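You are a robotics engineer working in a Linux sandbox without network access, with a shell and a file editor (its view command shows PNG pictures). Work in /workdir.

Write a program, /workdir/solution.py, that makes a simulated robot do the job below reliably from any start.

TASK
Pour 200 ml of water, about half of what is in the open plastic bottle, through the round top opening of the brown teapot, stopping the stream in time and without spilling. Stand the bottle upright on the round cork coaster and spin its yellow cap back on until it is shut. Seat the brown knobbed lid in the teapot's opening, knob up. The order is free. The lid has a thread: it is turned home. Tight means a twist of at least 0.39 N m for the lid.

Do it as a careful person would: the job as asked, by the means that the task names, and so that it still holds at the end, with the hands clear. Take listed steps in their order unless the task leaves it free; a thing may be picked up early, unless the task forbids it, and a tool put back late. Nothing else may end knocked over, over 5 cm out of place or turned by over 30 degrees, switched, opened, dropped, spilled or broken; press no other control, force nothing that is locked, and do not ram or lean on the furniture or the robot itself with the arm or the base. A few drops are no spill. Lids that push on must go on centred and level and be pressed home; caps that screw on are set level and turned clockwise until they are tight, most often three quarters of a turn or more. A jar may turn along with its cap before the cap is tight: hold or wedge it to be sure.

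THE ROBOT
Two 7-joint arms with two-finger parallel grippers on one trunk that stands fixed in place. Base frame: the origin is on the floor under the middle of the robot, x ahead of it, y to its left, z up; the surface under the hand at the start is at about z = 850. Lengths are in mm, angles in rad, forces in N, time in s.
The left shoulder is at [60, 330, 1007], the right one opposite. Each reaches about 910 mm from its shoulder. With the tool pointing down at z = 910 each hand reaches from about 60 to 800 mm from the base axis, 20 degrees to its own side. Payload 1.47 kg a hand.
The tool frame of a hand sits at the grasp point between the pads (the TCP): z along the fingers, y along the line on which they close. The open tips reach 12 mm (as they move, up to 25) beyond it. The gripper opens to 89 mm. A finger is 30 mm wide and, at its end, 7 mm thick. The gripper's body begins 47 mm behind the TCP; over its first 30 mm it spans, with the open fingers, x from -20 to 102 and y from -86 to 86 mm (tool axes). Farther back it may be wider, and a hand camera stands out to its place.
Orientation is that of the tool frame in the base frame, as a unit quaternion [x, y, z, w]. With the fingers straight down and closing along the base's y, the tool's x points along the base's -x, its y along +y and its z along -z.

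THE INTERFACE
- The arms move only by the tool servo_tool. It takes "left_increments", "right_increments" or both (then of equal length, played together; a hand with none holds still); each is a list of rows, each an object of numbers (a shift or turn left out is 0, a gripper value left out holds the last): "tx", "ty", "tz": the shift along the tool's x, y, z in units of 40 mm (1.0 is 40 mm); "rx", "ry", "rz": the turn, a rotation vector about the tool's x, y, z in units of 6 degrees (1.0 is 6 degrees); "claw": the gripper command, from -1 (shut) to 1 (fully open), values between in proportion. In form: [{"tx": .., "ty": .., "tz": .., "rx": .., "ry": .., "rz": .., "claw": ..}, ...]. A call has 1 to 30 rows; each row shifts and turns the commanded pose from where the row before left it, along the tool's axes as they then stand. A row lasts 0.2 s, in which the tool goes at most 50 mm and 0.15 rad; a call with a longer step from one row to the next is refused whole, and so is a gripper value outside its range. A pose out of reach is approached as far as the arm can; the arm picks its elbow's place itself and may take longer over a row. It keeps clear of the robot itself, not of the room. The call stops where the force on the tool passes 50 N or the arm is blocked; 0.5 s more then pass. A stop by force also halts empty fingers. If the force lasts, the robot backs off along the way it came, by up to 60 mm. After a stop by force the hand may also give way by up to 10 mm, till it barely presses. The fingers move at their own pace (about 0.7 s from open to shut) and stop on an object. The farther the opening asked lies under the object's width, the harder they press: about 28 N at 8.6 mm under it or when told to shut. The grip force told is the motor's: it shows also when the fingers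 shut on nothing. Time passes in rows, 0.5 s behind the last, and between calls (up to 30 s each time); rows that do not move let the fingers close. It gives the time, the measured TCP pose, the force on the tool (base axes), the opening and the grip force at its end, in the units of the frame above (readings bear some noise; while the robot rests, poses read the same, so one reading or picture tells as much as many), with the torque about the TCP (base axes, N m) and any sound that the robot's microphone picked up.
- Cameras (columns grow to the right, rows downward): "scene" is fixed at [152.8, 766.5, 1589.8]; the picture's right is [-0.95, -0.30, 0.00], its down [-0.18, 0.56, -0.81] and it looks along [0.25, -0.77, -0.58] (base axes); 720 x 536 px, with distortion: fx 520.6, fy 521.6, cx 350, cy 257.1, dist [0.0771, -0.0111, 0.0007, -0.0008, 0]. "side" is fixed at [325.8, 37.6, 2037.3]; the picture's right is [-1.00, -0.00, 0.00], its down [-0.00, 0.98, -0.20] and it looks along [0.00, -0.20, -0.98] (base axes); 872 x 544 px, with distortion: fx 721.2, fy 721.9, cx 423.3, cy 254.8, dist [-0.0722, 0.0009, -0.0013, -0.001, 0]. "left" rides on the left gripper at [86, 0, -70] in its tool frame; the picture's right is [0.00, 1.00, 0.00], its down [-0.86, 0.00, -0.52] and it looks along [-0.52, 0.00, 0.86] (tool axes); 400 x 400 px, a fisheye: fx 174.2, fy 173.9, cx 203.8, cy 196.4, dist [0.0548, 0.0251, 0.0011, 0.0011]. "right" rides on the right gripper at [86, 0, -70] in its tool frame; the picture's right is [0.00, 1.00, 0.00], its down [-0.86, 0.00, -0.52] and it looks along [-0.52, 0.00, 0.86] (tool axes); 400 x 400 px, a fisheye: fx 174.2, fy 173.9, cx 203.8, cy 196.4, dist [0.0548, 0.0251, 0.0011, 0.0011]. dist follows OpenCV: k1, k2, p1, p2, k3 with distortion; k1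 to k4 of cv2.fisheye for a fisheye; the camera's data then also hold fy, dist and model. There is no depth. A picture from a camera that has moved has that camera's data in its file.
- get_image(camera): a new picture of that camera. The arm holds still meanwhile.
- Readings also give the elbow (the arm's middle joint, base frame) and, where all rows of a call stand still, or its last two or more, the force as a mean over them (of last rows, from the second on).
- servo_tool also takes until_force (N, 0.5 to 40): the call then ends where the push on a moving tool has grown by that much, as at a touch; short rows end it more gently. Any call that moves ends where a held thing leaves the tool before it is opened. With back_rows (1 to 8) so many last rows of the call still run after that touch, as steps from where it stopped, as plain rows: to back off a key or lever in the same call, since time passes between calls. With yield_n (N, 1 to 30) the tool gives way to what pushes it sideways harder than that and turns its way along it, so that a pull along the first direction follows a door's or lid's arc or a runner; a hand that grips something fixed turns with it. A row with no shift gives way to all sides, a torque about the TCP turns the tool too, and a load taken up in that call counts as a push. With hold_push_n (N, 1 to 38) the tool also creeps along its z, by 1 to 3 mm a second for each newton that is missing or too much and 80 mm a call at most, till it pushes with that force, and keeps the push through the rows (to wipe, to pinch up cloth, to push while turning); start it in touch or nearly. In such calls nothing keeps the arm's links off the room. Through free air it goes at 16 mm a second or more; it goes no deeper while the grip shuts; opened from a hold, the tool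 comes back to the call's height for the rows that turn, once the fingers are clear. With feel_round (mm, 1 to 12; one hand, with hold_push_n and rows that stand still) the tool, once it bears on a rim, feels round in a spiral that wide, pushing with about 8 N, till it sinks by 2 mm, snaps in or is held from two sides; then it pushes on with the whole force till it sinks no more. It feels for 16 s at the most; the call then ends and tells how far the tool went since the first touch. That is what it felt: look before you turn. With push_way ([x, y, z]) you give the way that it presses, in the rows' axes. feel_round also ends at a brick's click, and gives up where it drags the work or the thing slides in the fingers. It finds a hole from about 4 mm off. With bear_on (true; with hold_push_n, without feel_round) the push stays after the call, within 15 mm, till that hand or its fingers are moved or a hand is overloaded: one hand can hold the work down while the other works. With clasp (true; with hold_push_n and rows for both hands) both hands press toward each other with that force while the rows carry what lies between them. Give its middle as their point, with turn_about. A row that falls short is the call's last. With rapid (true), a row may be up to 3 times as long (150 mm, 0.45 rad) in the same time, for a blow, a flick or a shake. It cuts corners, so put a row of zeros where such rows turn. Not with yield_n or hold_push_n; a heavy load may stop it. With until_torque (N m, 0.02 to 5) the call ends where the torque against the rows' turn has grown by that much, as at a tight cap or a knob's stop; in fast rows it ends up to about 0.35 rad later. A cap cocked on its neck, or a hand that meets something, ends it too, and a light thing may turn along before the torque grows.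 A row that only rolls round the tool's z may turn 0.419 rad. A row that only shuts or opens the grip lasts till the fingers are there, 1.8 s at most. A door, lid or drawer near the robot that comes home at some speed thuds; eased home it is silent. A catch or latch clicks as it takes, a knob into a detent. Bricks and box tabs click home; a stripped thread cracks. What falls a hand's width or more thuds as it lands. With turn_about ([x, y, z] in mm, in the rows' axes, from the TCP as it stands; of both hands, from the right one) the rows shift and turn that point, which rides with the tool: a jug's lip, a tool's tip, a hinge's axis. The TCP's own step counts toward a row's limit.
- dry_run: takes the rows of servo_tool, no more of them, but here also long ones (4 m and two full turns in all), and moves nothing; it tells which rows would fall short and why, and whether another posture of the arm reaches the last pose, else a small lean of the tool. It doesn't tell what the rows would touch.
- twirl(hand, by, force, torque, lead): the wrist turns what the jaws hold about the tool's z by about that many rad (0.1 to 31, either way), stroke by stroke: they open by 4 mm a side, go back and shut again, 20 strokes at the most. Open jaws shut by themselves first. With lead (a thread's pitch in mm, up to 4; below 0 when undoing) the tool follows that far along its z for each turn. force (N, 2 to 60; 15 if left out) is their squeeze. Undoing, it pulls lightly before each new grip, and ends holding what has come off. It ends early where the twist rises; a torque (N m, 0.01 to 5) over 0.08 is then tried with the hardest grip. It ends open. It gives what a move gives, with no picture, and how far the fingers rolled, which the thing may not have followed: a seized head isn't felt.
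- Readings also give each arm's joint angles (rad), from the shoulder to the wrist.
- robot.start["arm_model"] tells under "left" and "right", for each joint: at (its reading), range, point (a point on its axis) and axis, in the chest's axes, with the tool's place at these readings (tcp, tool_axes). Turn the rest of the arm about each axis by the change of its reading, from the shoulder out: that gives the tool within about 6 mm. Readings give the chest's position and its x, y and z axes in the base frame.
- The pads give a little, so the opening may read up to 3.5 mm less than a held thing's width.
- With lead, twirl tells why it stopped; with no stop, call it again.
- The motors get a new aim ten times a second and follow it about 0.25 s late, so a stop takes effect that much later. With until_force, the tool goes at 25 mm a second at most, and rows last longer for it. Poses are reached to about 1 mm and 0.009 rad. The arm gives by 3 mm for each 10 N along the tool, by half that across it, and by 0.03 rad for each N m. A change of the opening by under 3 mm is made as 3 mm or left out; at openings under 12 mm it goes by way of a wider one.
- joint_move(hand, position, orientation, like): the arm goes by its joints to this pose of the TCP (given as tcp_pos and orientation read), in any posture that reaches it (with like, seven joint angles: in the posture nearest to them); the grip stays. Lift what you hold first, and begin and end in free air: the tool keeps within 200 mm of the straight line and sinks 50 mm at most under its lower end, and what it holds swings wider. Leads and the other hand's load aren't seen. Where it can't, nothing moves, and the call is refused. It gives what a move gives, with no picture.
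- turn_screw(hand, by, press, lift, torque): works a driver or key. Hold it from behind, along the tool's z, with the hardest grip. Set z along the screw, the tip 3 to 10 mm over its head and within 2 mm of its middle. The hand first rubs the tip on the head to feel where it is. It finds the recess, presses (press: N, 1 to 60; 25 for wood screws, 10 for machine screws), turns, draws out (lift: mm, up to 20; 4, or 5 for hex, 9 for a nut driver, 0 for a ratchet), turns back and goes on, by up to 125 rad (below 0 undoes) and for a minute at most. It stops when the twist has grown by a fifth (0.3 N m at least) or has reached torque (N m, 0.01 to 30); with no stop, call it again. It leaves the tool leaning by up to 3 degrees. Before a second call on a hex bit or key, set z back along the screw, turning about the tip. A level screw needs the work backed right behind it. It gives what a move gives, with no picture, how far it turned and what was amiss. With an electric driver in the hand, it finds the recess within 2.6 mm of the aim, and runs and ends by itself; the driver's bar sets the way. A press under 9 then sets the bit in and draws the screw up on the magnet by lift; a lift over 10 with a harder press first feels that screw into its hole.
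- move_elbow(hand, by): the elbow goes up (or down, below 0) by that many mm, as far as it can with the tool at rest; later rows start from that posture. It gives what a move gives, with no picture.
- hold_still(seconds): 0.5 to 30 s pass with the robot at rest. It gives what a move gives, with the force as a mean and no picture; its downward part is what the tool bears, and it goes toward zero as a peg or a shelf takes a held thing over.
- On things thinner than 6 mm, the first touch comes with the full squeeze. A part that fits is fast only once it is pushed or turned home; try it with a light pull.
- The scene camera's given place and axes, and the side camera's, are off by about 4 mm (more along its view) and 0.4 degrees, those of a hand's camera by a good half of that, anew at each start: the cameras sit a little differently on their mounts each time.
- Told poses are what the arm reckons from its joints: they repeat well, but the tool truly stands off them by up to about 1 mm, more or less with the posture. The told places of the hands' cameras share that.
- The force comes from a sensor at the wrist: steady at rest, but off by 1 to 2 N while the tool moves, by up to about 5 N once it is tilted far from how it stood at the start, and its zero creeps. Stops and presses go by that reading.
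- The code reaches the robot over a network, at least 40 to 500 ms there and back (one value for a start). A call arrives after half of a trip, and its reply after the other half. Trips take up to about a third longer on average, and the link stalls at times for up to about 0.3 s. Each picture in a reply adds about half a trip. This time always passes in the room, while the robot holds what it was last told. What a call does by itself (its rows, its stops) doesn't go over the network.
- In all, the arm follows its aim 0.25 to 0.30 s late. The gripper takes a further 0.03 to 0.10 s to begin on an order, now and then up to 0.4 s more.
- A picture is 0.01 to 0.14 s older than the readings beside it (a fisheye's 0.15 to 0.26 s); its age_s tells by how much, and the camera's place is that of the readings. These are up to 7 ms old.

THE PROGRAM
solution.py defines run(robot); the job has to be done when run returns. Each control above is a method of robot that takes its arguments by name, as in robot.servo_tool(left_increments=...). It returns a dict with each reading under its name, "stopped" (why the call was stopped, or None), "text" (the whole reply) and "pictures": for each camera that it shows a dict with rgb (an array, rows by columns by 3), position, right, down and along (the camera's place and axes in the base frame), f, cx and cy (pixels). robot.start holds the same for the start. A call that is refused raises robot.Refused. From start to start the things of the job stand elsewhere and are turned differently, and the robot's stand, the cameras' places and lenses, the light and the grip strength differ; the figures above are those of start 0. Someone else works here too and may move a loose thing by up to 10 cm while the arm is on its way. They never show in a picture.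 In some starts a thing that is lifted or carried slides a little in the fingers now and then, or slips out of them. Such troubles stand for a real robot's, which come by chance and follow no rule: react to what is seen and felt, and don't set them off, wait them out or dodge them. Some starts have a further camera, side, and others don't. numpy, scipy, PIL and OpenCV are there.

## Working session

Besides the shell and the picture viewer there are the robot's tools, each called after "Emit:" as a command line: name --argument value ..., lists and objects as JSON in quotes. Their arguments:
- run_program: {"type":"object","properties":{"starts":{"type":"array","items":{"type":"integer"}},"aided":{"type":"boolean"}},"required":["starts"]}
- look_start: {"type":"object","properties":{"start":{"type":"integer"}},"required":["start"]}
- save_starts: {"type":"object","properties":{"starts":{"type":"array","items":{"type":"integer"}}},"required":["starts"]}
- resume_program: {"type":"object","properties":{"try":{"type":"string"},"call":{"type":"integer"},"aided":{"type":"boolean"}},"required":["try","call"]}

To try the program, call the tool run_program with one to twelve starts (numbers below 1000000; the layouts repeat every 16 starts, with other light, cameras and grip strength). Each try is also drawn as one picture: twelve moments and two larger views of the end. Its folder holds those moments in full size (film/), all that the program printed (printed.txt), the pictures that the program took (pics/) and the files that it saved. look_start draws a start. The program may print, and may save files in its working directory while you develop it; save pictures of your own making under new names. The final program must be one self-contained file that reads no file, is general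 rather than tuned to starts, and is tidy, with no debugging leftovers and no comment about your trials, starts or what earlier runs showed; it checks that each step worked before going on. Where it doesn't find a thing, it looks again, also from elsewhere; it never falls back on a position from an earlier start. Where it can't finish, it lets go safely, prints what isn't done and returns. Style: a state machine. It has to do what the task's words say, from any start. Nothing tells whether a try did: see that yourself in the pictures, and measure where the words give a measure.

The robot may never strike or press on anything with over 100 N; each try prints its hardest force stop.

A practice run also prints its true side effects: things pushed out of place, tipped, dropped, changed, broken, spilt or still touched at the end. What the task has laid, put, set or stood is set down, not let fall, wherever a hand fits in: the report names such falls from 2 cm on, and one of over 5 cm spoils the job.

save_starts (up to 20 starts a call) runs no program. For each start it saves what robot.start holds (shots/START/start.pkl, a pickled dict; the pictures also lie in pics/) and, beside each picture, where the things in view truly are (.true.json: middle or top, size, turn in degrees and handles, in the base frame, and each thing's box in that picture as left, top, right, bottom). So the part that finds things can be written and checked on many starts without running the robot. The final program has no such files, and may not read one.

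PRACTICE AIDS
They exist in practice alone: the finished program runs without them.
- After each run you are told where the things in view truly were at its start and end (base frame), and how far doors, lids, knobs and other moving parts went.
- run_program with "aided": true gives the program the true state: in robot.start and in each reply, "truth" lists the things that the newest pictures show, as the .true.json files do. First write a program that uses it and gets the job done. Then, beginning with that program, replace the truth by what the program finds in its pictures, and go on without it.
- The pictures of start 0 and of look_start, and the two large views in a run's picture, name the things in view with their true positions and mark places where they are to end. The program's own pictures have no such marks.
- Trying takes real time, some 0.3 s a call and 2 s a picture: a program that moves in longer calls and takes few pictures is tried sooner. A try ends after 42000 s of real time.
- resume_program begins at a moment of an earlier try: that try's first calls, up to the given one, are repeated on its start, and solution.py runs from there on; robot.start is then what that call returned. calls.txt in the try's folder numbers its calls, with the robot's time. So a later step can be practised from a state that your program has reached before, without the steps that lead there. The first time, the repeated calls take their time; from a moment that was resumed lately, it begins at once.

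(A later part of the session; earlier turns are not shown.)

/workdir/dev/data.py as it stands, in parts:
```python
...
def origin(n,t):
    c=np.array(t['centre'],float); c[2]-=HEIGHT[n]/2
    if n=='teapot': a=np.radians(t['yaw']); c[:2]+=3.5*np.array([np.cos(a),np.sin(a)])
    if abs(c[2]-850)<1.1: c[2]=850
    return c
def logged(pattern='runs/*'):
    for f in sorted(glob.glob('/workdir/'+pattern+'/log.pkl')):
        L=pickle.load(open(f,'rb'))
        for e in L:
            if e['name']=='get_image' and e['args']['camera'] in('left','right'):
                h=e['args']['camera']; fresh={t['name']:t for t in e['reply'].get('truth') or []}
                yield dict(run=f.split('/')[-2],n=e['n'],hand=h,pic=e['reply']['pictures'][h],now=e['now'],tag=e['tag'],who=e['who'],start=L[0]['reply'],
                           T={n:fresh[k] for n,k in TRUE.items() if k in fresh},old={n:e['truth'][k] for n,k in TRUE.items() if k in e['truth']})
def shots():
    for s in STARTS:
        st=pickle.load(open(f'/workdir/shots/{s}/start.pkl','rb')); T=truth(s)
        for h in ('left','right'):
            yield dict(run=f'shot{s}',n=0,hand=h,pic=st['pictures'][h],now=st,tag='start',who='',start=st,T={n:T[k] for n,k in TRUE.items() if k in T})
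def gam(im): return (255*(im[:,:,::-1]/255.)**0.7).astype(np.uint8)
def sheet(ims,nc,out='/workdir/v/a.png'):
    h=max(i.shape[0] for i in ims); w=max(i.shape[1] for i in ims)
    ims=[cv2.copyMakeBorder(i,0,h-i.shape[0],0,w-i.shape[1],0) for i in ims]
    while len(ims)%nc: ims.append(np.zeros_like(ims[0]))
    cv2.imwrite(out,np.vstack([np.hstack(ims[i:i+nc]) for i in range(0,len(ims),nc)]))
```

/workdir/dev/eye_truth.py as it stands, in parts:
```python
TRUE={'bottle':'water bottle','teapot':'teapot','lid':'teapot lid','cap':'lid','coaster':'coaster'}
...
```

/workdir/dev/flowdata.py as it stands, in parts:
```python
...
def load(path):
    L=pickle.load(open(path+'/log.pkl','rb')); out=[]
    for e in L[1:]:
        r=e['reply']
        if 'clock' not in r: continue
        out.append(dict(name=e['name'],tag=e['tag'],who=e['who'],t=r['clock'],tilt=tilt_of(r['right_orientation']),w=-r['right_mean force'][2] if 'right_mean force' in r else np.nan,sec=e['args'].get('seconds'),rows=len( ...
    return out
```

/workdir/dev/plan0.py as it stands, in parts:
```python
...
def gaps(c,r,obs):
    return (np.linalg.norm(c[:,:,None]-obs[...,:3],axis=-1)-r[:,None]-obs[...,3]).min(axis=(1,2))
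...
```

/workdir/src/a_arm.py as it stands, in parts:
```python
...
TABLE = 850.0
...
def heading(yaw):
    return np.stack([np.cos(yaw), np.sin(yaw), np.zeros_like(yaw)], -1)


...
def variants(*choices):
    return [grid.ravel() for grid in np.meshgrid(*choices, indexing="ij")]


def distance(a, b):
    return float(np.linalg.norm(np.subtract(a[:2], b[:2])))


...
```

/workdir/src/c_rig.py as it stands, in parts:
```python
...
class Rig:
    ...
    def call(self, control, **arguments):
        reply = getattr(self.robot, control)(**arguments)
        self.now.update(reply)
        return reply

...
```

View /workdir/v/a.png

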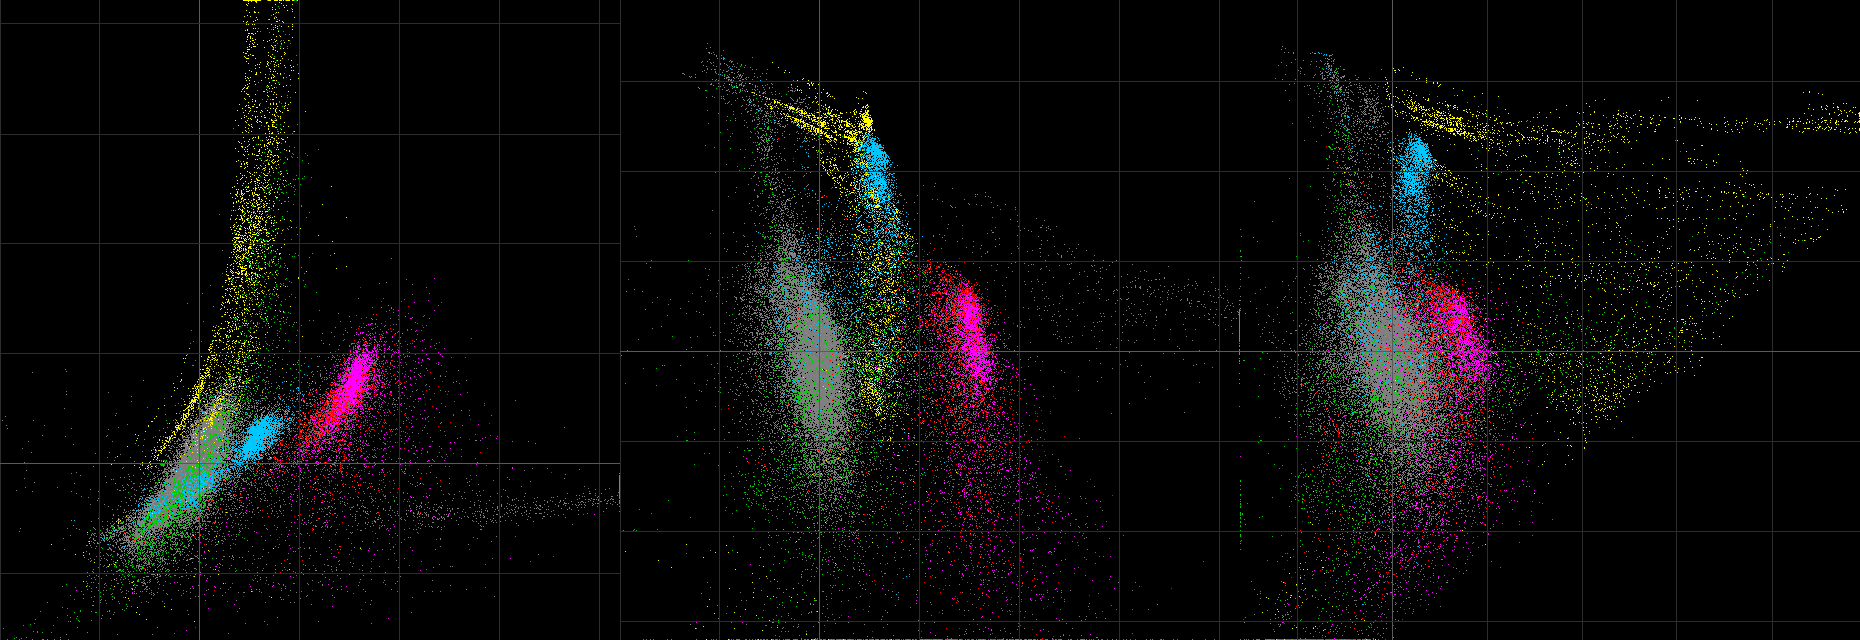

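```bash
cd /workdir && cat > src/b_eye.py <<'E'
# ----------------------------------------------------------------------------------- sight

class Shape:
    """A round thing: its colour, its (height, radius) profile and how deep its colour runs inward."""

    def __init__(self, colour, profile, depth, least):
        self.colour, self.depth, self.least = colour, depth, least
        self.points = np.vstack([radius * ROUND + [0, 0, height] for height, radius in profile])


ROUND = heading(np.arange(36) * np.pi / 18)
SHAPES = {
    "bottle": Shape("yellow", [(194.5, 16), (200, 16)], 2, 0.2),
    "capped bottle": Shape("yellow", [(194.5, 16), (216.5, 16)], 3, 0.3),
    "cap": Shape("yellow", [(0, 16), (13, 16)], 4, 0.3),
    "coaster": Shape("cork", [(3, 50), (6, 50)], 7, 0.35),
    "lid": Shape("brown", [(0, 34), (10, 43), (13, 43), (38, 9)], 6, 0.4),
    "teapot": Shape("brown", [(2, 42), (16, 57), (35, 67), (55, 70), (78, 66), (98, 54), (119, 41.5)], 7, 0.35)}
# Places (toward the spout, up) where the teapot has its spout and handle, and where it has gaps.
TEAPOT_SOLID = np.array([[85, 60], [100, 80], [110, 95], [117, 108], [-80, 98], [-100, 93], [-115, 70], [-103, 40.0]])
TEAPOT_GAPS = np.array([[80, 100], [90, 108], [115, 55], [-88, 65], [-117, 108.0]])
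WORKSPACE = np.array([[130, -480], [800, 560.0]])


def ramp(values, zero, one):
    return np.clip((values - zero) / (one - zero), 0, 1)


def grid(*axes):
    return np.column_stack(variants(*axes))


class View:
    """A picture from a hand's camera, read as how yellow, brown and cork-like each pixel is."""

    def __init__(self, picture, tint=None):
        self.picture = picture
        self.axes = np.array([picture["right"], picture["down"], picture["along"]])
        self.open = np.zeros(picture["rgb"].shape[:2], np.float32)
        cv2.circle(self.open, (round(picture["cx"]), round(picture["cy"])), round(1.16 * picture["f"]), 1, -1)
        levels = np.log(cv2.GaussianBlur(picture["rgb"].astype(np.float32), (0, 0), 0.6) + 6)
        if tint is None:
            table = self.project(grid(np.arange(220, 650, 10), np.arange(-350, 400, 10), [TABLE]))
            tint = np.median(self.read(levels, table)[self.read(self.open, table) > 0.9], axis=0)
        self.tint = tint
        red, green, blue = np.moveaxis(levels - tint, 2, 0)
        warmth = green - blue
        redness = red - green - 0.25 * warmth
        lit = ramp(red, -1.9, -1.3)
        self.colours = {
            "yellow": ramp(warmth + 0.15 * np.maximum(green, 0), 0.2, 0.7) * ramp(redness, 0.14, 0.06) * lit,
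            "brown": ramp(redness, 0.06, 0.16) * ramp(redness, 0.6, 0.45) * lit,
            "cork": ramp(redness + 0.1 * np.clip(green, 0, 0.8), 0.05, 0.12) * ramp(redness, 0.2, 0.15)
            * ramp(green, -0.2, 0.3)}

    def project(self, points):
        picture = self.picture
        x, y, z = np.moveaxis((points - picture["position"]) @ self.axes.T, -1, 0)
        off = np.hypot(x, y) + 1e-9
        angle = np.minimum(np.arctan2(off, z), 1.5)
        scale = angle * np.polyval([*picture["dist"][::-1], 1], angle ** 2) / off
        return np.stack([picture["cx"] + picture["f"] * scale * x, picture["cy"] + picture["fy"] * scale * y], -1)

    @staticmethod
    def read(image, pixels):
        """The image's values at the pixels; zero outside it."""
        flat = pixels.reshape(-1, 2).astype(np.float32)
        rows = np.resize(flat, (len(flat) // 1000 + 1, 1000, 2))
        values = cv2.remap(image, rows, None, cv2.INTER_LINEAR).reshape(-1, *image.shape[2:])
        return values[:len(flat)].reshape(*pixels.shape[:-1], *image.shape[2:])

    def hide(self, points):
        """Leave out what lies behind the hull of the points."""
        cv2.fillConvexPoly(self.open, cv2.convexHull(np.round(self.project(points)).astype(np.int32)), 0)

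    def match(self, shape, places):
        """For each place of a thing's foot, by how much its colour sets off its outline there."""
        pixels = self.project(places[:, None] + shape.points)
        outermost = np.argmax(pixels @ ROUND[:, :2].T, axis=1)
        corners = np.take_along_axis(pixels, outermost[..., None], axis=1)
        sides = np.roll(corners, -1, axis=1) - corners
        lengths = np.linalg.norm(sides, axis=2) + 1e-9
        outward = sides[..., ::-1] * [1, -1] / lengths[..., None]
        away = np.linalg.norm(places + shape.points.mean(0) - self.picture["position"], axis=1)
        depth = np.maximum(shape.depth * self.picture["f"] / away, 1.3)
        rim = corners[:, :, None] + sides[:, :, None] * np.array([1, 3, 5])[:, None] / 6
        across = depth[:, None, None, None, None] * np.array([-1, -0.6, -0.25, 0.25, 0.6, 1.3])[:, None]
        samples = rim[:, :, :, None] + across * outward[:, :, None, None]
        contrast = self.read(self.colours[shape.colour], samples) @ [1, 1, 1, -1, -1, -1] / 3
        weights = lengths[..., None] / 3 * self.read(self.open, samples[..., [0, -1], :]).min(-1)
        return np.sum(contrast * weights, axis=(1, 2)) / np.maximum(weights.sum(axis=(1, 2)), 0.6 * lengths.sum(1))

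    def find(self, name, corners, foot, play=0.0):
        """The best place of a thing's foot between two corners, its height free by the play; its match."""
        shape = SHAPES[name]
        pitch = max(shape.depth, 3)
        heights = foot + pitch * np.arange(-(play // pitch), play // pitch + 1)
        places = grid(*[np.arange(low, high + 1, pitch) for low, high in np.transpose(corners)], heights)
        pixels = self.project(places[:, None] + shape.points.mean(0) + 0.9 * (shape.points[::9] - shape.points.mean(0)))
        hints = self.read(self.colours[shape.colour] * self.open, pixels).mean(1)
        places = places[np.argsort(-hints)[:max(1, min(4000, np.sum(hints > 0.08)))]]
        matches = np.concatenate([self.match(shape, part) for part in np.array_split(places, len(places) // 500 + 1)])
        best = places[np.argmax(matches)]
        steps = grid(*[np.arange(-2, 3)] * 2, np.arange(-2, 3) if play else [0])
        for size in pitch / np.array([1.5, 2, 4, 8, 16]):
            places = best + size * steps
            places[:, 2] = np.clip(places[:, 2], foot - play, foot + play)
            matches = self.match(shape, places)
            best = places[np.argmax(matches)]
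        return best, matches.max()

    def spout_votes(self, xy):
        """For each of the yaws, how well a spout that way explains the teapot's picture."""
        def brown(parts):
            points = np.append(xy, TABLE) + parts[:, :1] * ROUND[:, None] + parts[:, 1:] * [0, 0, 1]
            pixels = self.project(points)
            return np.sum((self.read(self.colours["brown"], pixels) - 0.5) * self.read(self.open, pixels), axis=1)
        return brown(TEAPOT_SOLID) - 0.4 * brown(TEAPOT_GAPS)


class Eye:
    """Takes pictures with the hands' cameras, with the hand and what it pinches left out."""

    def __init__(self, rig):
        self.rig = rig
        self.tints = {}

    def view(self, hand, picture, pinched=None):
        view = View(picture, self.tints.get(hand))
        self.tints[hand] = view.tint
        half = self.rig.gap(hand) / 2
        solids = [grid([-60, 0, 22], np.linspace(-75, 75, 7), [-65, -45])]
        for side in (-1, 1):
            solids.append(grid([-16, 16], side * (half + np.array([0, 10])), [-45, 26 - half / 4]))
            solids.append(grid([-18, 18], side * (half + np.array([8, 42])), [-45, -18]))
        if pinched:
            solids.append(SHAPES[pinched].points * [1.12, 1.12, -1.4] + [0, 0, GRIP_HEIGHTS[pinched] + 6])
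        for solid in solids:
            view.hide(self.rig.place(hand) + solid @ self.rig.turn(hand).T)
        return view

    def look(self, hand, pinched=None):
        return self.view(hand, self.rig.call("get_image", camera=hand)["pictures"][hand], pinched)


E
cat > dev/pe.py <<'E'
exec(open('/workdir/dev/data.py').read())
import sys,time,os
exec(open('/workdir/src/a_arm.py').read()); exec(open('/workdir/src/b_eye.py').read())
GRIP_HEIGHTS={'lid':48.,'cap':26.}
class FR:
    def __init__(s,now): s.now=now
    def place(s,h): return np.array(s.now[h+'_tcp_pos'])
    def turn(s,h): return Rotation.from_quat(s.now[h+'_orientation']).as_matrix()
    def gap(s,h): return s.now[h+'_finger_gap']
TINT={}
def pinched(d):
    g=d['now'][d['hand']+'_finger_gap']
    return 'lid' if 15<g<24 else 'cap' if 28<g<34 and d['hand']=='left' else None
def mk(d):
    h=d['hand']; k=(d['run'],h)
    if k not in TINT: TINT[k]=Eye(FR(d['start'])).view(h,d['start']['pictures'][h]).tint
    e=Eye(FR(d['now'])); e.tints[h]=TINT[k]
    return e.view(h,d['pic'],pinched(d))
def draw(v,name=None,place=None,col=(0,255,0),sc=1,im=None):
    if im is None:
        im=gam(v.picture['rgb']); im[v.open<.5]=im[v.open<.5]//2+np.uint8([60,0,0]); im=cv2.resize(im,None,fx=sc,fy=sc,interpolation=cv2.INTER_CUBIC)
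    if name: cv2.polylines(im,[cv2.convexHull(np.round(((v.project(place+SHAPES[name].points)+.5)*sc-.5)*8).astype(np.int32))],True,col,1,cv2.LINE_AA,3)
    return im
def cmap(v): c=v.colours; return (255*np.clip(np.dstack([c['cork'],c['yellow']+.6*c['cork'],c['brown']+c['yellow']]),0,1)).astype(np.uint8)
E
cat > dev/p1.py <<'E'
exec(open('dev/pe.py').read())
D=list(logged('runs/012_start4')); D=[D[i] for i in (0,3,10,12)]+[d for d in D if d['tag'] in('loc_coaster',)][::2]+[d for d in D if 'seat_lid' in d['who'] and 'loc' in d['tag']][:1]+[d for d in D if 'take_lid' in d['who'] and 'loc' in d['tag']][-1:]+[d for d in D if 'take_cap' in d['who'] and 'loc' in d['tag']][-2:]
D+=[d for d in logged('runs/012_start1') if 'screw_cap' in d['who'] and 'loc' in d['tag']]
ims=[]
for d in D[:12]: v=mk(d); ims+=[draw(v),cmap(v)]
sheet([cv2.resize(i,None,fx=.8,fy=.8,interpolation=cv2.INTER_AREA) for i in ims],6)
E
python3 dev/p1.py
```

```text
(no output)
```

View /workdir/v/a.png

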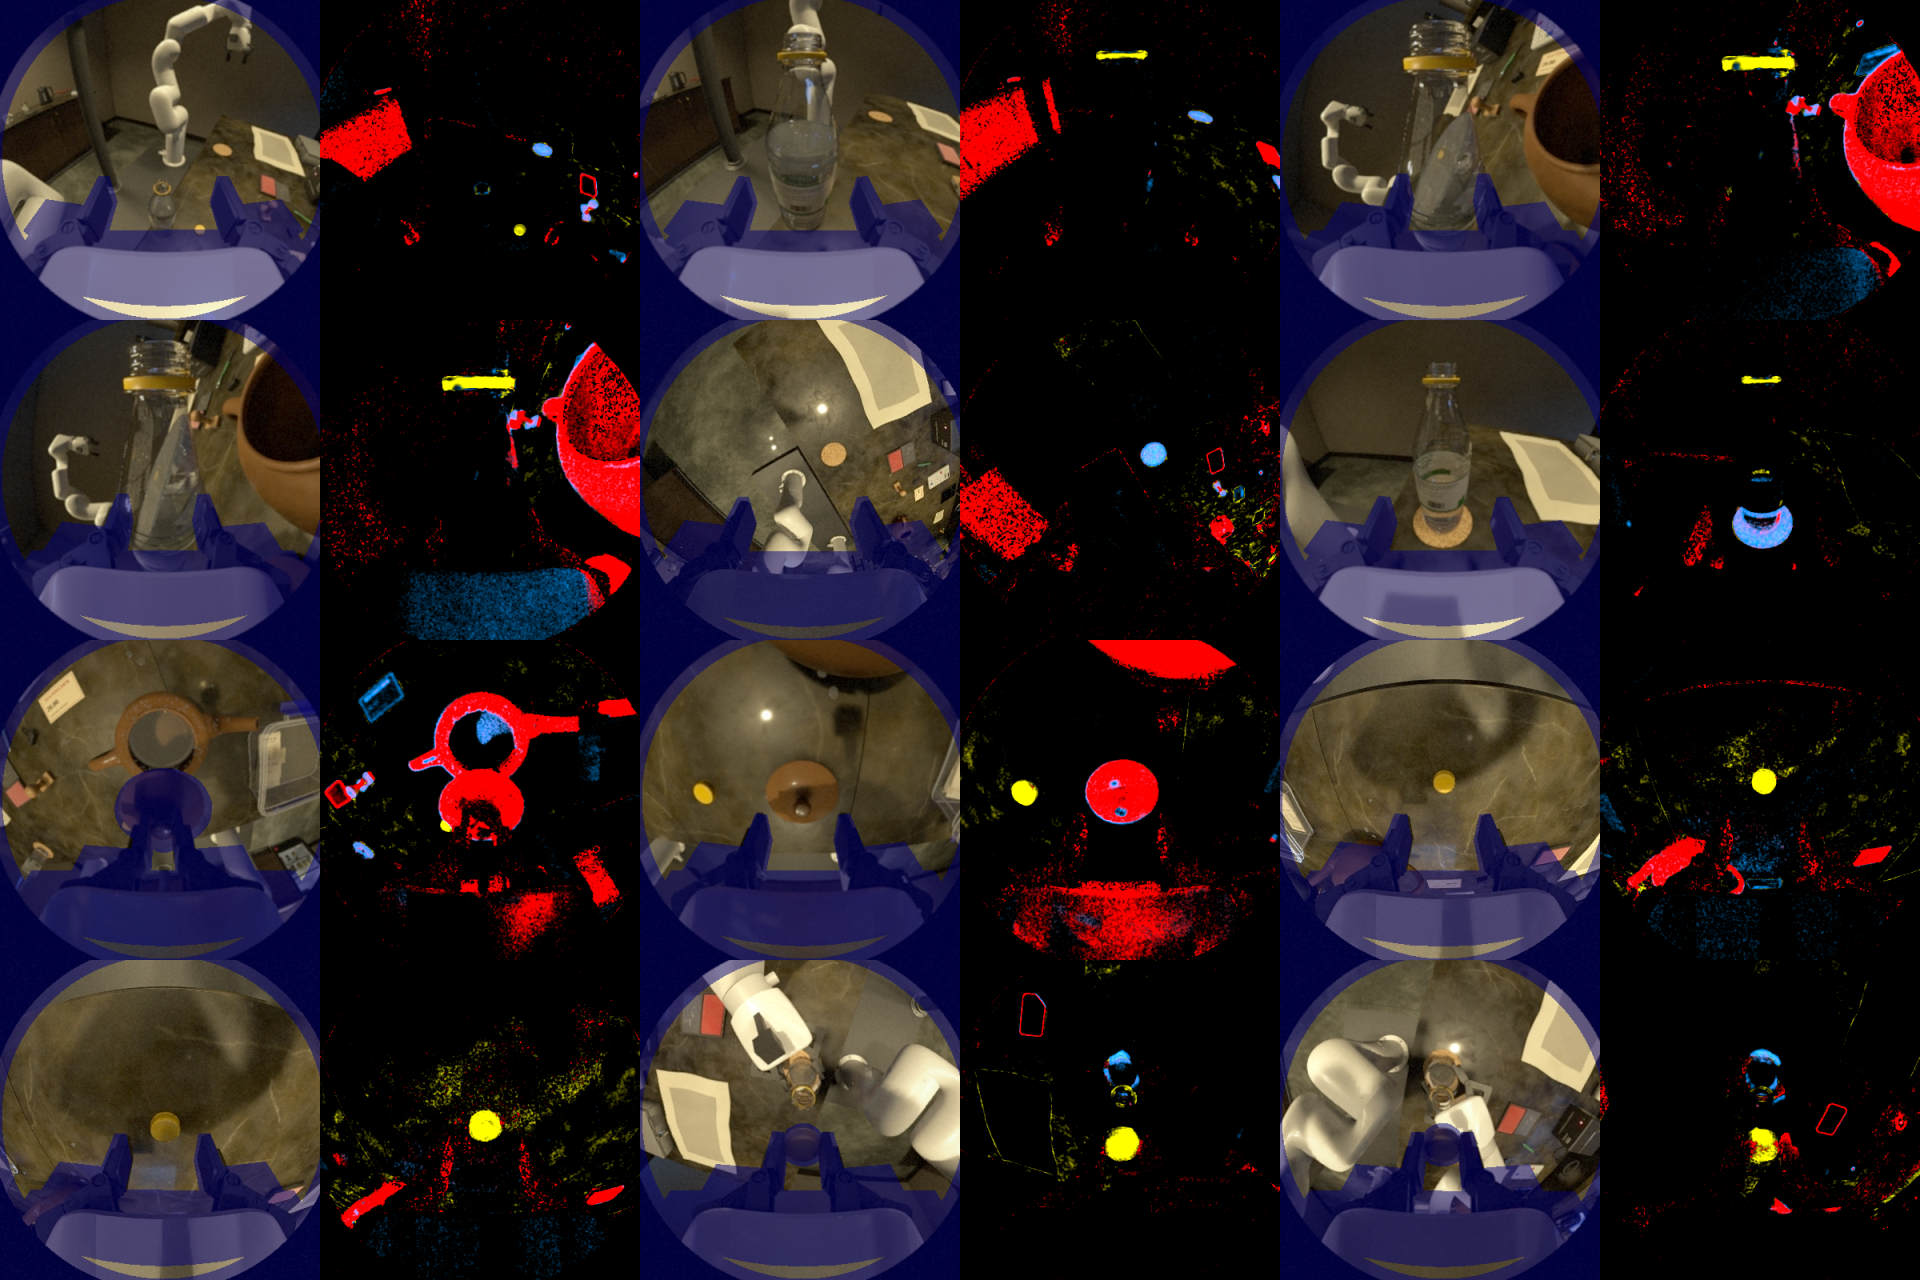

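```bash
cd /workdir && cat > dev/p2.py <<'E'
exec(open('dev/pe.py').read())
S=list(shots()); L=list(logged('runs/01[25]*'))
D=[d for d in S if d['hand']=='left'][16:28]+[d for d in S if d['hand']=='right'][16:22]+[d for d in L if 'screw_cap' in d['who'] and d['tag']=='loc_bottle'][:12]
seen=set()
for d in L:
    k=(d['run'],d['who'])
    if d['tag']=='loc_bottle' and 'grasp' in d['who'] and k not in seen: seen.add(k); D.append(d)
ims=[]
for d in D[:42]:
    v=mk(d); o=origin('bottle',d['T'].get('bottle') or d['old']['bottle']); u=v.project(o+[0,0,197])
    l=np.log(cv2.GaussianBlur(d['pic']['rgb'].astype(np.float32),(0,0),.5)+6)-v.tint
    a=gam(d['pic']['rgb']); w=np.clip(((l[...,0]+l[...,1])/2-l[...,2]+.4)*255/1.2,0,255).astype(np.uint8)
    for im in (a,cv2.cvtColor(w,cv2.COLOR_GRAY2BGR)): ims.append(cv2.resize(cv2.getRectSubPix(im,(52,60),(float(u[0]),float(u[1])+0)),None,fx=3,fy=3,interpolation=cv2.INTER_CUBIC))
sheet(ims,12)
E
python3 dev/p2.py
```

```text
(no output)
```

View /workdir/v/a.png

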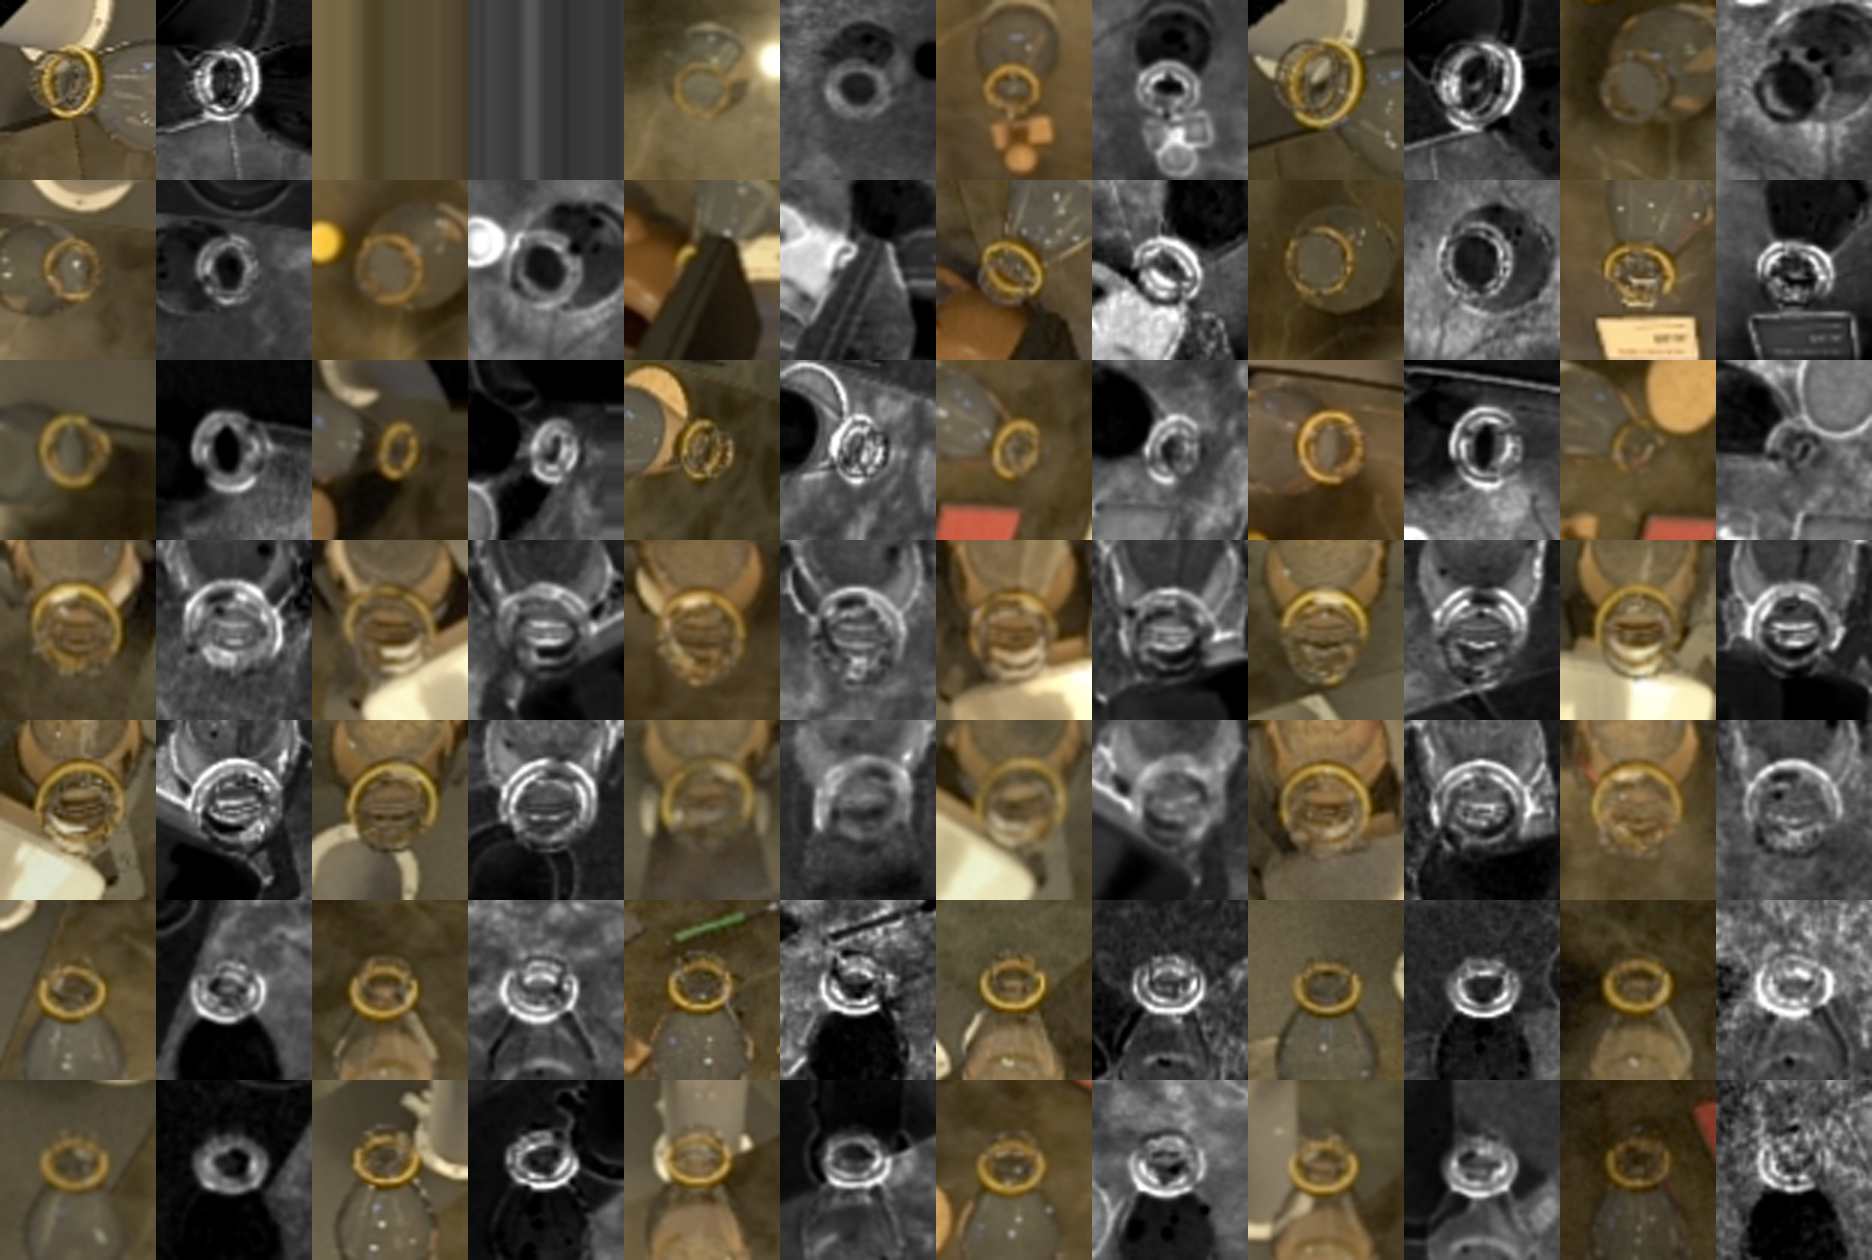

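```bash
cd /workdir && python3 - <<'E'
s=open('src/b_eye.py').read()
s=s.replace('''        lit = ramp(red, -1.9, -1.3)
''','''        lit = ramp(red, -1.9, -1.3)
        glow = np.exp((red + green) / 4) - np.exp(blue / 2)
''')
s=s.replace('''"yellow": ramp(warmth + 0.15 * np.maximum(green, 0), 0.2, 0.7) * ramp(redness, 0.14, 0.06) * lit,''','''"yellow": ramp(glow, 0.0, 0.4) * ramp(redness, 0.2, 0.1),''')
open('src/b_eye.py','w').write(s)
E
cat > dev/p3.py <<'E'
exec(open('dev/pe.py').read())
from multiprocessing import Pool
cv2.setNumThreads(1)
S=list(shots()); names=sys.argv[1:] or list(TRUE)
def job(i):
    d=S[i]; v=mk(d); o={}
    for n in names:
        t=origin(n,d['T'][n]); px=v.project(t+SHAPES[n].points); vis=v.read(v.open,px).mean()
        p,m=v.find(n,[t[:2]-12,t[:2]+12],850); g,gm=v.find(n,WORKSPACE,850); 
        if distance(g,t)<25:
            keep=v.colours[SHAPES[n].colour].copy(); hull=cv2.convexHull(np.round(px).astype(np.int32)); 
            msk=np.zeros((400,400),np.uint8); cv2.fillConvexPoly(msk,hull,1); msk=cv2.dilate(msk,np.ones((5,5),np.uint8)); v.colours[SHAPES[n].colour][msk>0]=0
            f,fm=v.find(n,WORKSPACE,850); v.colours[SHAPES[n].colour]=keep
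        else: f,fm=g,gm
        sp=0
        if n=='teapot': sp=(np.argmax(v.spout_votes(p[:2]))*10-d['T'][n]['yaw'])%360-180
        o[n]=(vis,m,distance(p,t),fm,f[0],f[1],sp)
    return o
t=time.time()
with Pool(2) as P: R=P.map(job,range(len(S)))
print(time.time()-t); pickle.dump(R,open('/tmp/R.pkl','wb'))
for n in names:
    A=np.array([r[n] for r in R]); ok=A[:,0]>.9; pair=np.maximum(A[::2],A[1::2]); bi=np.where(A[::2,1]>A[1::2,1],0,1)+2*np.arange(len(A)//2)
    print(n,'visible',ok.sum(),'match',np.percentile(A[ok,1],[0,5,20,50]).round(2),'err',np.percentile(A[ok,2],[50,90,100]).round(1),'false',np.percentile(A[:,3],[50,90,100]).round(2),
          '| best of two',np.sort(pair[:,1])[:6].round(2),'err',A[bi,2].max().round(1),'wrong',[S[2*k]['run'] for k in np.flatnonzero(pair[:,3]>pair[:,1])])
    print('    worst false',[(S[k]['run'],S[k]['hand'][0],*A[k,3:6].round(2).tolist()) for k in np.argsort(-A[:,3])[:3]])
    if n=='teapot': print('    spout',np.sort(np.abs(A[bi,6]))[-8:])
E
python3 dev/p3.py
```

```text
66.58404922485352
bottle visible 101 match [0.02 0.04 0.07 0.12] err [ 4.5  8.  17.7] false [0.2  0.31 0.38] | best of two [0.04 0.05 0.07 0.07 0.07 0.08] err 8.3 wrong ['shot1', 'shot2', 'shot3', 'shot5', 'shot6', 'shot7', 'shot8', 'shot9', 'shot10', 'shot11', 'shot12', 'shot14', 'shot15', 'shot101', 'shot102', 'shot103', 'shot105', 'shot106', 'shot107', 'shot108', 'shot110', 'shot114', 'shot115', 'shot117', 'shot118', 'shot119', 'shot121', 'shot122', 'shot123', 'shot124', 'shot125', 'shot126', 'shot127', 'shot128', 'shot129', 'shot130', 'shot131', 'shot133', 'shot134', 'shot135', 'shot136', 'shot137', 'shot138', 'shot139']
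    worst false [('shot134', 'l', 0.38, 662.5, -352.19), ('shot11', 'l', 0.35, 612.25, -297.19), ('shot2', 'l', 0.35, 628.0, -315.56)]
teapot visible 94 match [0.33 0.37 0.43 0.49] err [ 4.9  8.7 19.1] false [0.18 0.24 0.42] | best of two [0.33 0.38 0.39 0.4  0.41 0.42] err 31.0 wrong []
    worst false [('shot6', 'l', 0.42, 658.65, -230.92), ('shot127', 'l', 0.39, 601.77, -261.54), ('shot12', 'l', 0.39, 636.92, -194.31)]
    spout [ 32. 144. 170. 174. 176. 176. 176. 180.]
lid visible 111 match [0.6  0.66 0.73 0.79] err [ 4.5  6.8 11.6] false [0.35 0.39 0.47] | best of two [0.7  0.72 0.75 0.76 0.77 0.77] err 7.2 wrong []
    worst false [('shot116', 'l', 0.47, 549.62, -154.5), ('shot8', 'r', 0.44, 538.38, 220.25), ('shot132', 'r', 0.44, 542.5, 270.0)]
cap visible 112 match [0.05 0.2  0.3  0.36] err [ 4.   8.3 13. ] false [0.15 0.22 0.35] | best of two [0.28 0.28 0.31 0.31 0.31 0.32] err 13.0 wrong []
    worst false [('shot12', 'r', 0.35, 664.08, 80.25), ('shot108', 'l', 0.34, 663.25, -152.25), ('shot4', 'l', 0.28, 157.58, -238.17)]
coaster visible 105 match [0.42 0.68 0.76 0.83] err [3.7 6.6 9.9] false [0.26 0.34 0.39] | best of two [0.68 0.73 0.76 0.78 0.78 0.79] err 8.0 wrong []
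    worst false [('shot4', 'r', 0.39, 561.08, 109.6), ('shot135', 'r', 0.38, 208.75, -71.96), ('shot125', 'r', 0.37, 233.25, -198.69)]
```

```bash
cd /workdir && python3 - <<'E'
s=open('src/b_eye.py').read()
s=s.replace('''"yellow": ramp(glow, 0.0, 0.4) * ramp(redness, 0.2, 0.1),''','''"yellow": ramp(glow, -0.1, 1.2) * ramp(redness, 0.17, 0.07),''')
old=s[s.index("        depth = np.maximum(shape.depth"):s.index("        weights = lengths")]
new='''        depth = (shape.depth * self.picture["f"] / away)[:, None]
        across = np.hstack([depth * [-1, -0.65, -0.3], np.maximum(depth, 2.2) * [0.3, 0.8, 1.3]])
        rim = corners[:, :, None] + sides[:, :, None] * np.array([1, 3, 5])[:, None] / 6
        samples = rim[:, :, :, None] + across[:, None, None, :, None] * outward[:, :, None, None]
        contrast = self.read(self.colours[shape.colour], samples) @ [1, 1, 1, -1, -1, -1] / 3
        contrast = contrast / np.hypot(contrast, shape.faint)
'''
s=s.replace(old,new)
s=s.replace("def __init__(self, colour, profile, depth, least):","def __init__(self, colour, profile, depth, faint):").replace("self.colour, self.depth, self.least = colour, depth, least","self.colour, self.depth, self.faint = colour, depth, faint")
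s=s.replace("(200, 16)], 2, 0.2)","(200, 16)], 2.5, 0.12)").replace("(216.5, 16)], 3, 0.3)","(216.5, 16)], 4, 0.2)").replace("(13, 16)], 4, 0.3)","(13, 16)], 5, 0.2)").replace("7, 0.35)","7, 0.6)").replace("6, 0.4)","6, 0.6)")
s=s.replace("pitch = max(shape.depth, 3)","pitch = shape.depth")
open('src/b_eye.py','w').write(s)
E
sed -i "s/'wrong',\[S\[2\*k\]\['run'\]/'wrong',[S[2*k]['run'][4:]/" dev/p3.py; python3 dev/p3.py
```

```text
71.93692898750305
bottle visible 101 match [0.07 0.15 0.24 0.38] err [ 4.1  7.3 24.9] false [0.45 0.59 0.69] | best of two [0.15 0.21 0.22 0.23 0.25 0.26] err 24.9 wrong ['2', '3', '5', '6', '7', '8', '9', '11', '12', '14', '15', '102', '103', '105', '107', '108', '110', '112', '114', '117', '118', '119', '121', '122', '123', '125', '126', '127', '128', '129', '130', '131', '133', '134', '135', '137', '138', '139']
    worst false [('shot105', 'l', 0.69, 628.75, -353.12), ('shot134', 'l', 0.68, 663.96, -353.54), ('shot102', 'l', 0.66, 287.03, 10.16)]
teapot visible 94 match [0.42 0.49 0.55 0.59] err [ 4.7  8.7 19.2] false [0.22 0.27 0.52] | best of two [0.42 0.49 0.51 0.51 0.52 0.53] err 23.7 wrong []
    worst false [('shot118', 'l', 0.52, 656.31, -242.44), ('shot12', 'l', 0.49, 638.08, -194.75), ('shot134', 'l', 0.47, 652.52, -241.12)]
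    spout [144. 170. 176. 176. 176. 176. 180. 180.]
lid visible 111 match [0.7  0.76 0.79 0.81] err [ 4.5  7.  12. ] false [0.43 0.46 0.53] | best of two [0.77 0.78 0.78 0.79 0.8  0.8 ] err 7.2 wrong []
    worst false [('shot124', 'l', 0.53, 634.0, -211.12), ('shot102', 'l', 0.53, 642.38, -256.88), ('shot122', 'l', 0.53, 782.62, 393.88)]
cap visible 112 match [0.17 0.46 0.62 0.71] err [4.2 7.5 9.6] false [0.3  0.38 0.54] | best of two [0.46 0.52 0.58 0.62 0.64 0.64] err 9.6 wrong []
    worst false [('shot12', 'r', 0.54, 663.54, 80.31), ('shot109', 'l', 0.5, 534.38, -229.38), ('shot4', 'l', 0.45, 155.62, -235.62)]
coaster visible 105 match [0.45 0.78 0.81 0.83] err [3.7 6.7 9.1] false [0.33 0.47 0.53] | best of two [0.78 0.81 0.81 0.81 0.82 0.82] err 8.3 wrong []
    worst false [('shot13', 'r', 0.53, 230.48, -197.08), ('shot125', 'r', 0.53, 232.52, -197.08), ('shot109', 'r', 0.51, 232.08, -197.08)]
```

```bash
cd /workdir && cat > dev/p4.py <<'E'
exec(open('dev/pe.py').read())
S=list(shots()); R=pickle.load(open('/tmp/R.pkl','rb')); n='bottle'; ims=[]
A=np.array([r[n] for r in R]); ok=np.flatnonzero(A[:,0]>.9)
def tile(v,p,txt):
    u=v.project(p+[0,0,197]); sc=4
    for im in (draw(v,n,p,sc=sc),draw(v,n,p,sc=sc,im=cv2.resize(cv2.cvtColor((255*v.colours['yellow']**.6).astype(np.uint8),cv2.COLOR_GRAY2BGR),None,fx=sc,fy=sc))):
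        t=cv2.getRectSubPix(im,(156,170),(float(u[0]*sc),float(u[1]*sc))); cv2.putText(t,txt,(2,12),0,.45,(255,255,0)); ims.append(t)
for k in ok[np.argsort(A[ok,1])][[0,1,2,3,5,8,12,20,30,40,50,70]]:
    v=mk(S[k]); t=origin(n,S[k]['T'][n]); p,m=v.find(n,[t[:2]-12,t[:2]+12],850); tile(v,p,'%.2f'%m)
for k in np.argsort(-A[:,3])[:54:3]:
    tile(mk(S[k]),np.array([*A[k,4:6],850]),'F %.2f'%A[k,3])
sheet(ims,12)
E
python3 dev/p4.py
```

```text
(no output)
```

View /workdir/v/a.png

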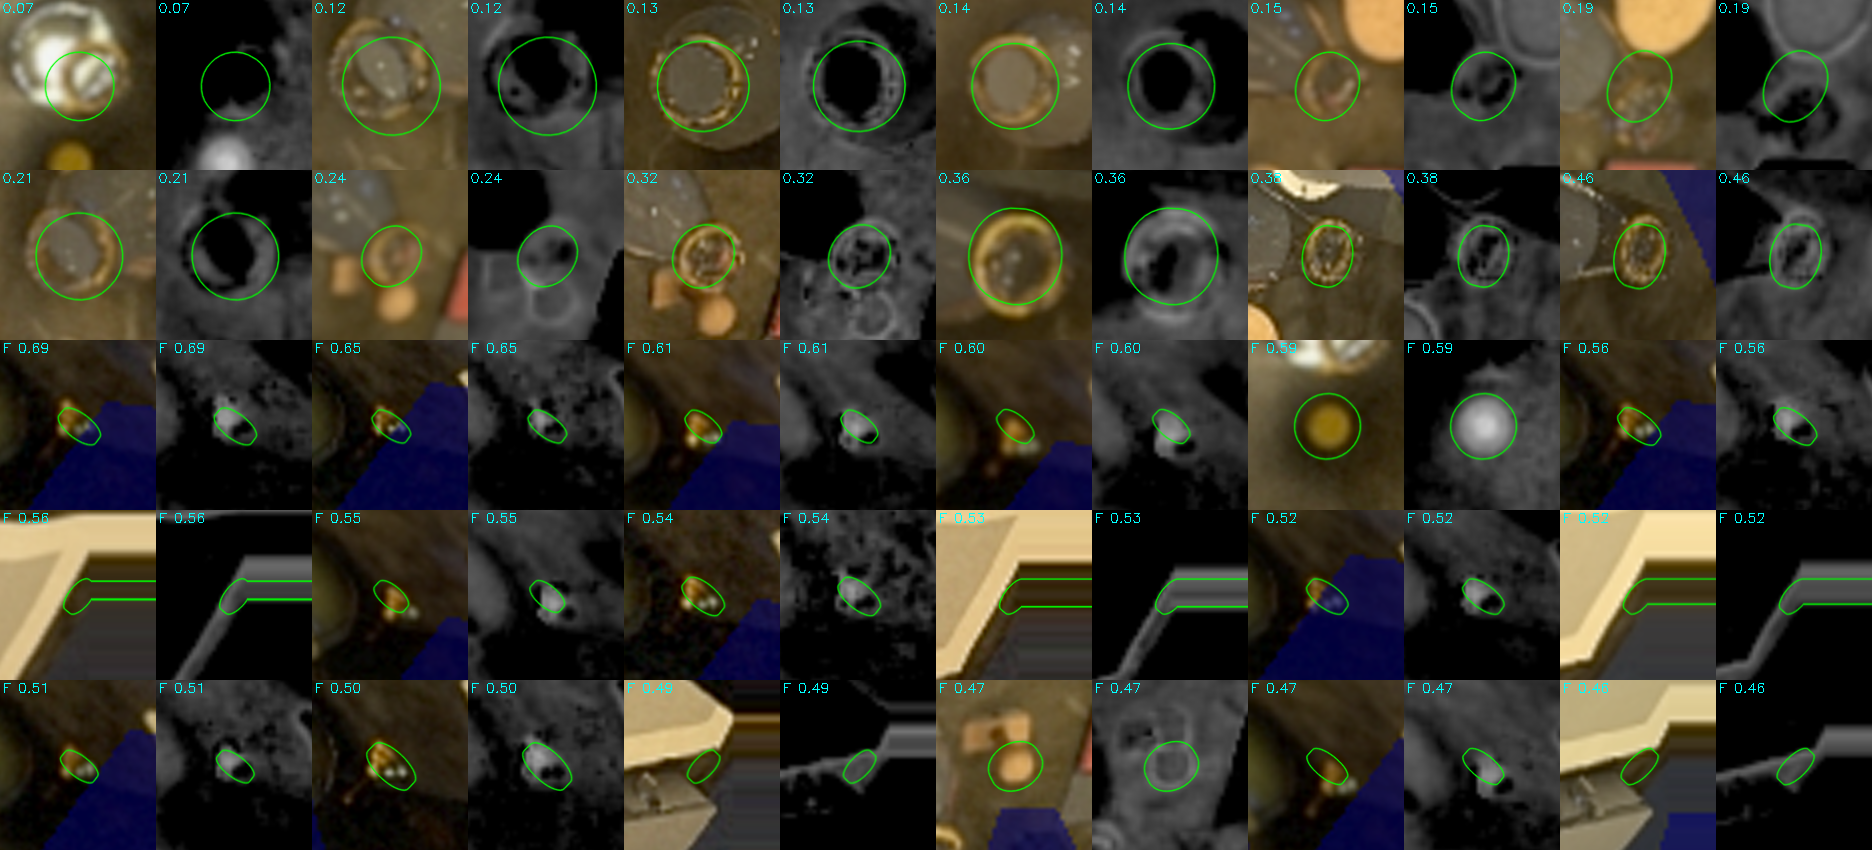

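```bash
cd /workdir && python3 - <<'E'
s=open('src/b_eye.py').read()
s=s.replace('''            * ramp(green, -0.2, 0.3)}''','''            * ramp(green, -0.2, 0.3),
            "grey": ramp(warmth, 0.1, -0.45) * ramp(green, 1.1, 0.8) * ramp(green, -0.8, -0.4)}''')
s=s.replace('''    "capped bottle":''','''    "body": Shape("grey", [(3, 29), (15, 32), (128, 32), (140, 30)], 6, 0.3),
    "capped bottle":''')
open('src/b_eye.py','w').write(s)
s=open('dev/p3.py').read()
s=s.replace("t=origin(n,d['T'][n]);","k={'body':'bottle'}.get(n,n); t=origin(k,d['T'][k]);")
open('dev/p3.py','w').write(s)
E
python3 dev/p3.py body; cat > dev/p5.py <<'E'
exec(open('dev/pe.py').read())
S=list(shots()); R=pickle.load(open('/tmp/R.pkl','rb')); n='body'; ims=[]
A=np.array([r[n] for r in R]); ok=np.flatnonzero(A[:,0]>.9)
def tile(v,p,txt):
    u=v.project(p+[0,0,90]); sc=1.7
    for im in (draw(v,n,p,sc=sc),draw(v,n,p,sc=sc,im=cv2.resize(cv2.cvtColor((255*v.colours['grey']).astype(np.uint8),cv2.COLOR_GRAY2BGR),None,fx=sc,fy=sc))):
        t=cv2.getRectSubPix(im,(156,170),(float(u[0]*sc),float(u[1]*sc))); cv2.putText(t,txt,(2,12),0,.45,(255,255,0)); ims.append(t)
for k in ok[np.argsort(A[ok,1])][[0,1,2,3,5,8,12,20,30,40,50,70]]:
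    v=mk(S[k]); t=origin('bottle',S[k]['T']['bottle']); p,m=v.find(n,[t[:2]-12,t[:2]+12],850); tile(v,p,'%.2f'%m)
for k in np.argsort(-A[:,3])[:36:3]:
    tile(mk(S[k]),np.array([*A[k,4:6],850]),'F %.2f'%A[k,3])
sheet(ims,12)
E
python3 dev/p5.py
```

```text
19.096363306045532
body visible 106 match [0.21 0.29 0.47 0.6 ] err [ 5.1 11.1 17.9] false [0.46 0.53 0.59] | best of two [0.33 0.47 0.49 0.49 0.51 0.51] err 15.4 wrong ['4', '104', '120', '132', '139']
    worst false [('shot102', 'r', 0.59, 705.38, -339.88), ('shot10', 'l', 0.58, 638.12, -142.5), ('shot120', 'r', 0.58, 603.62, -407.25)]
```

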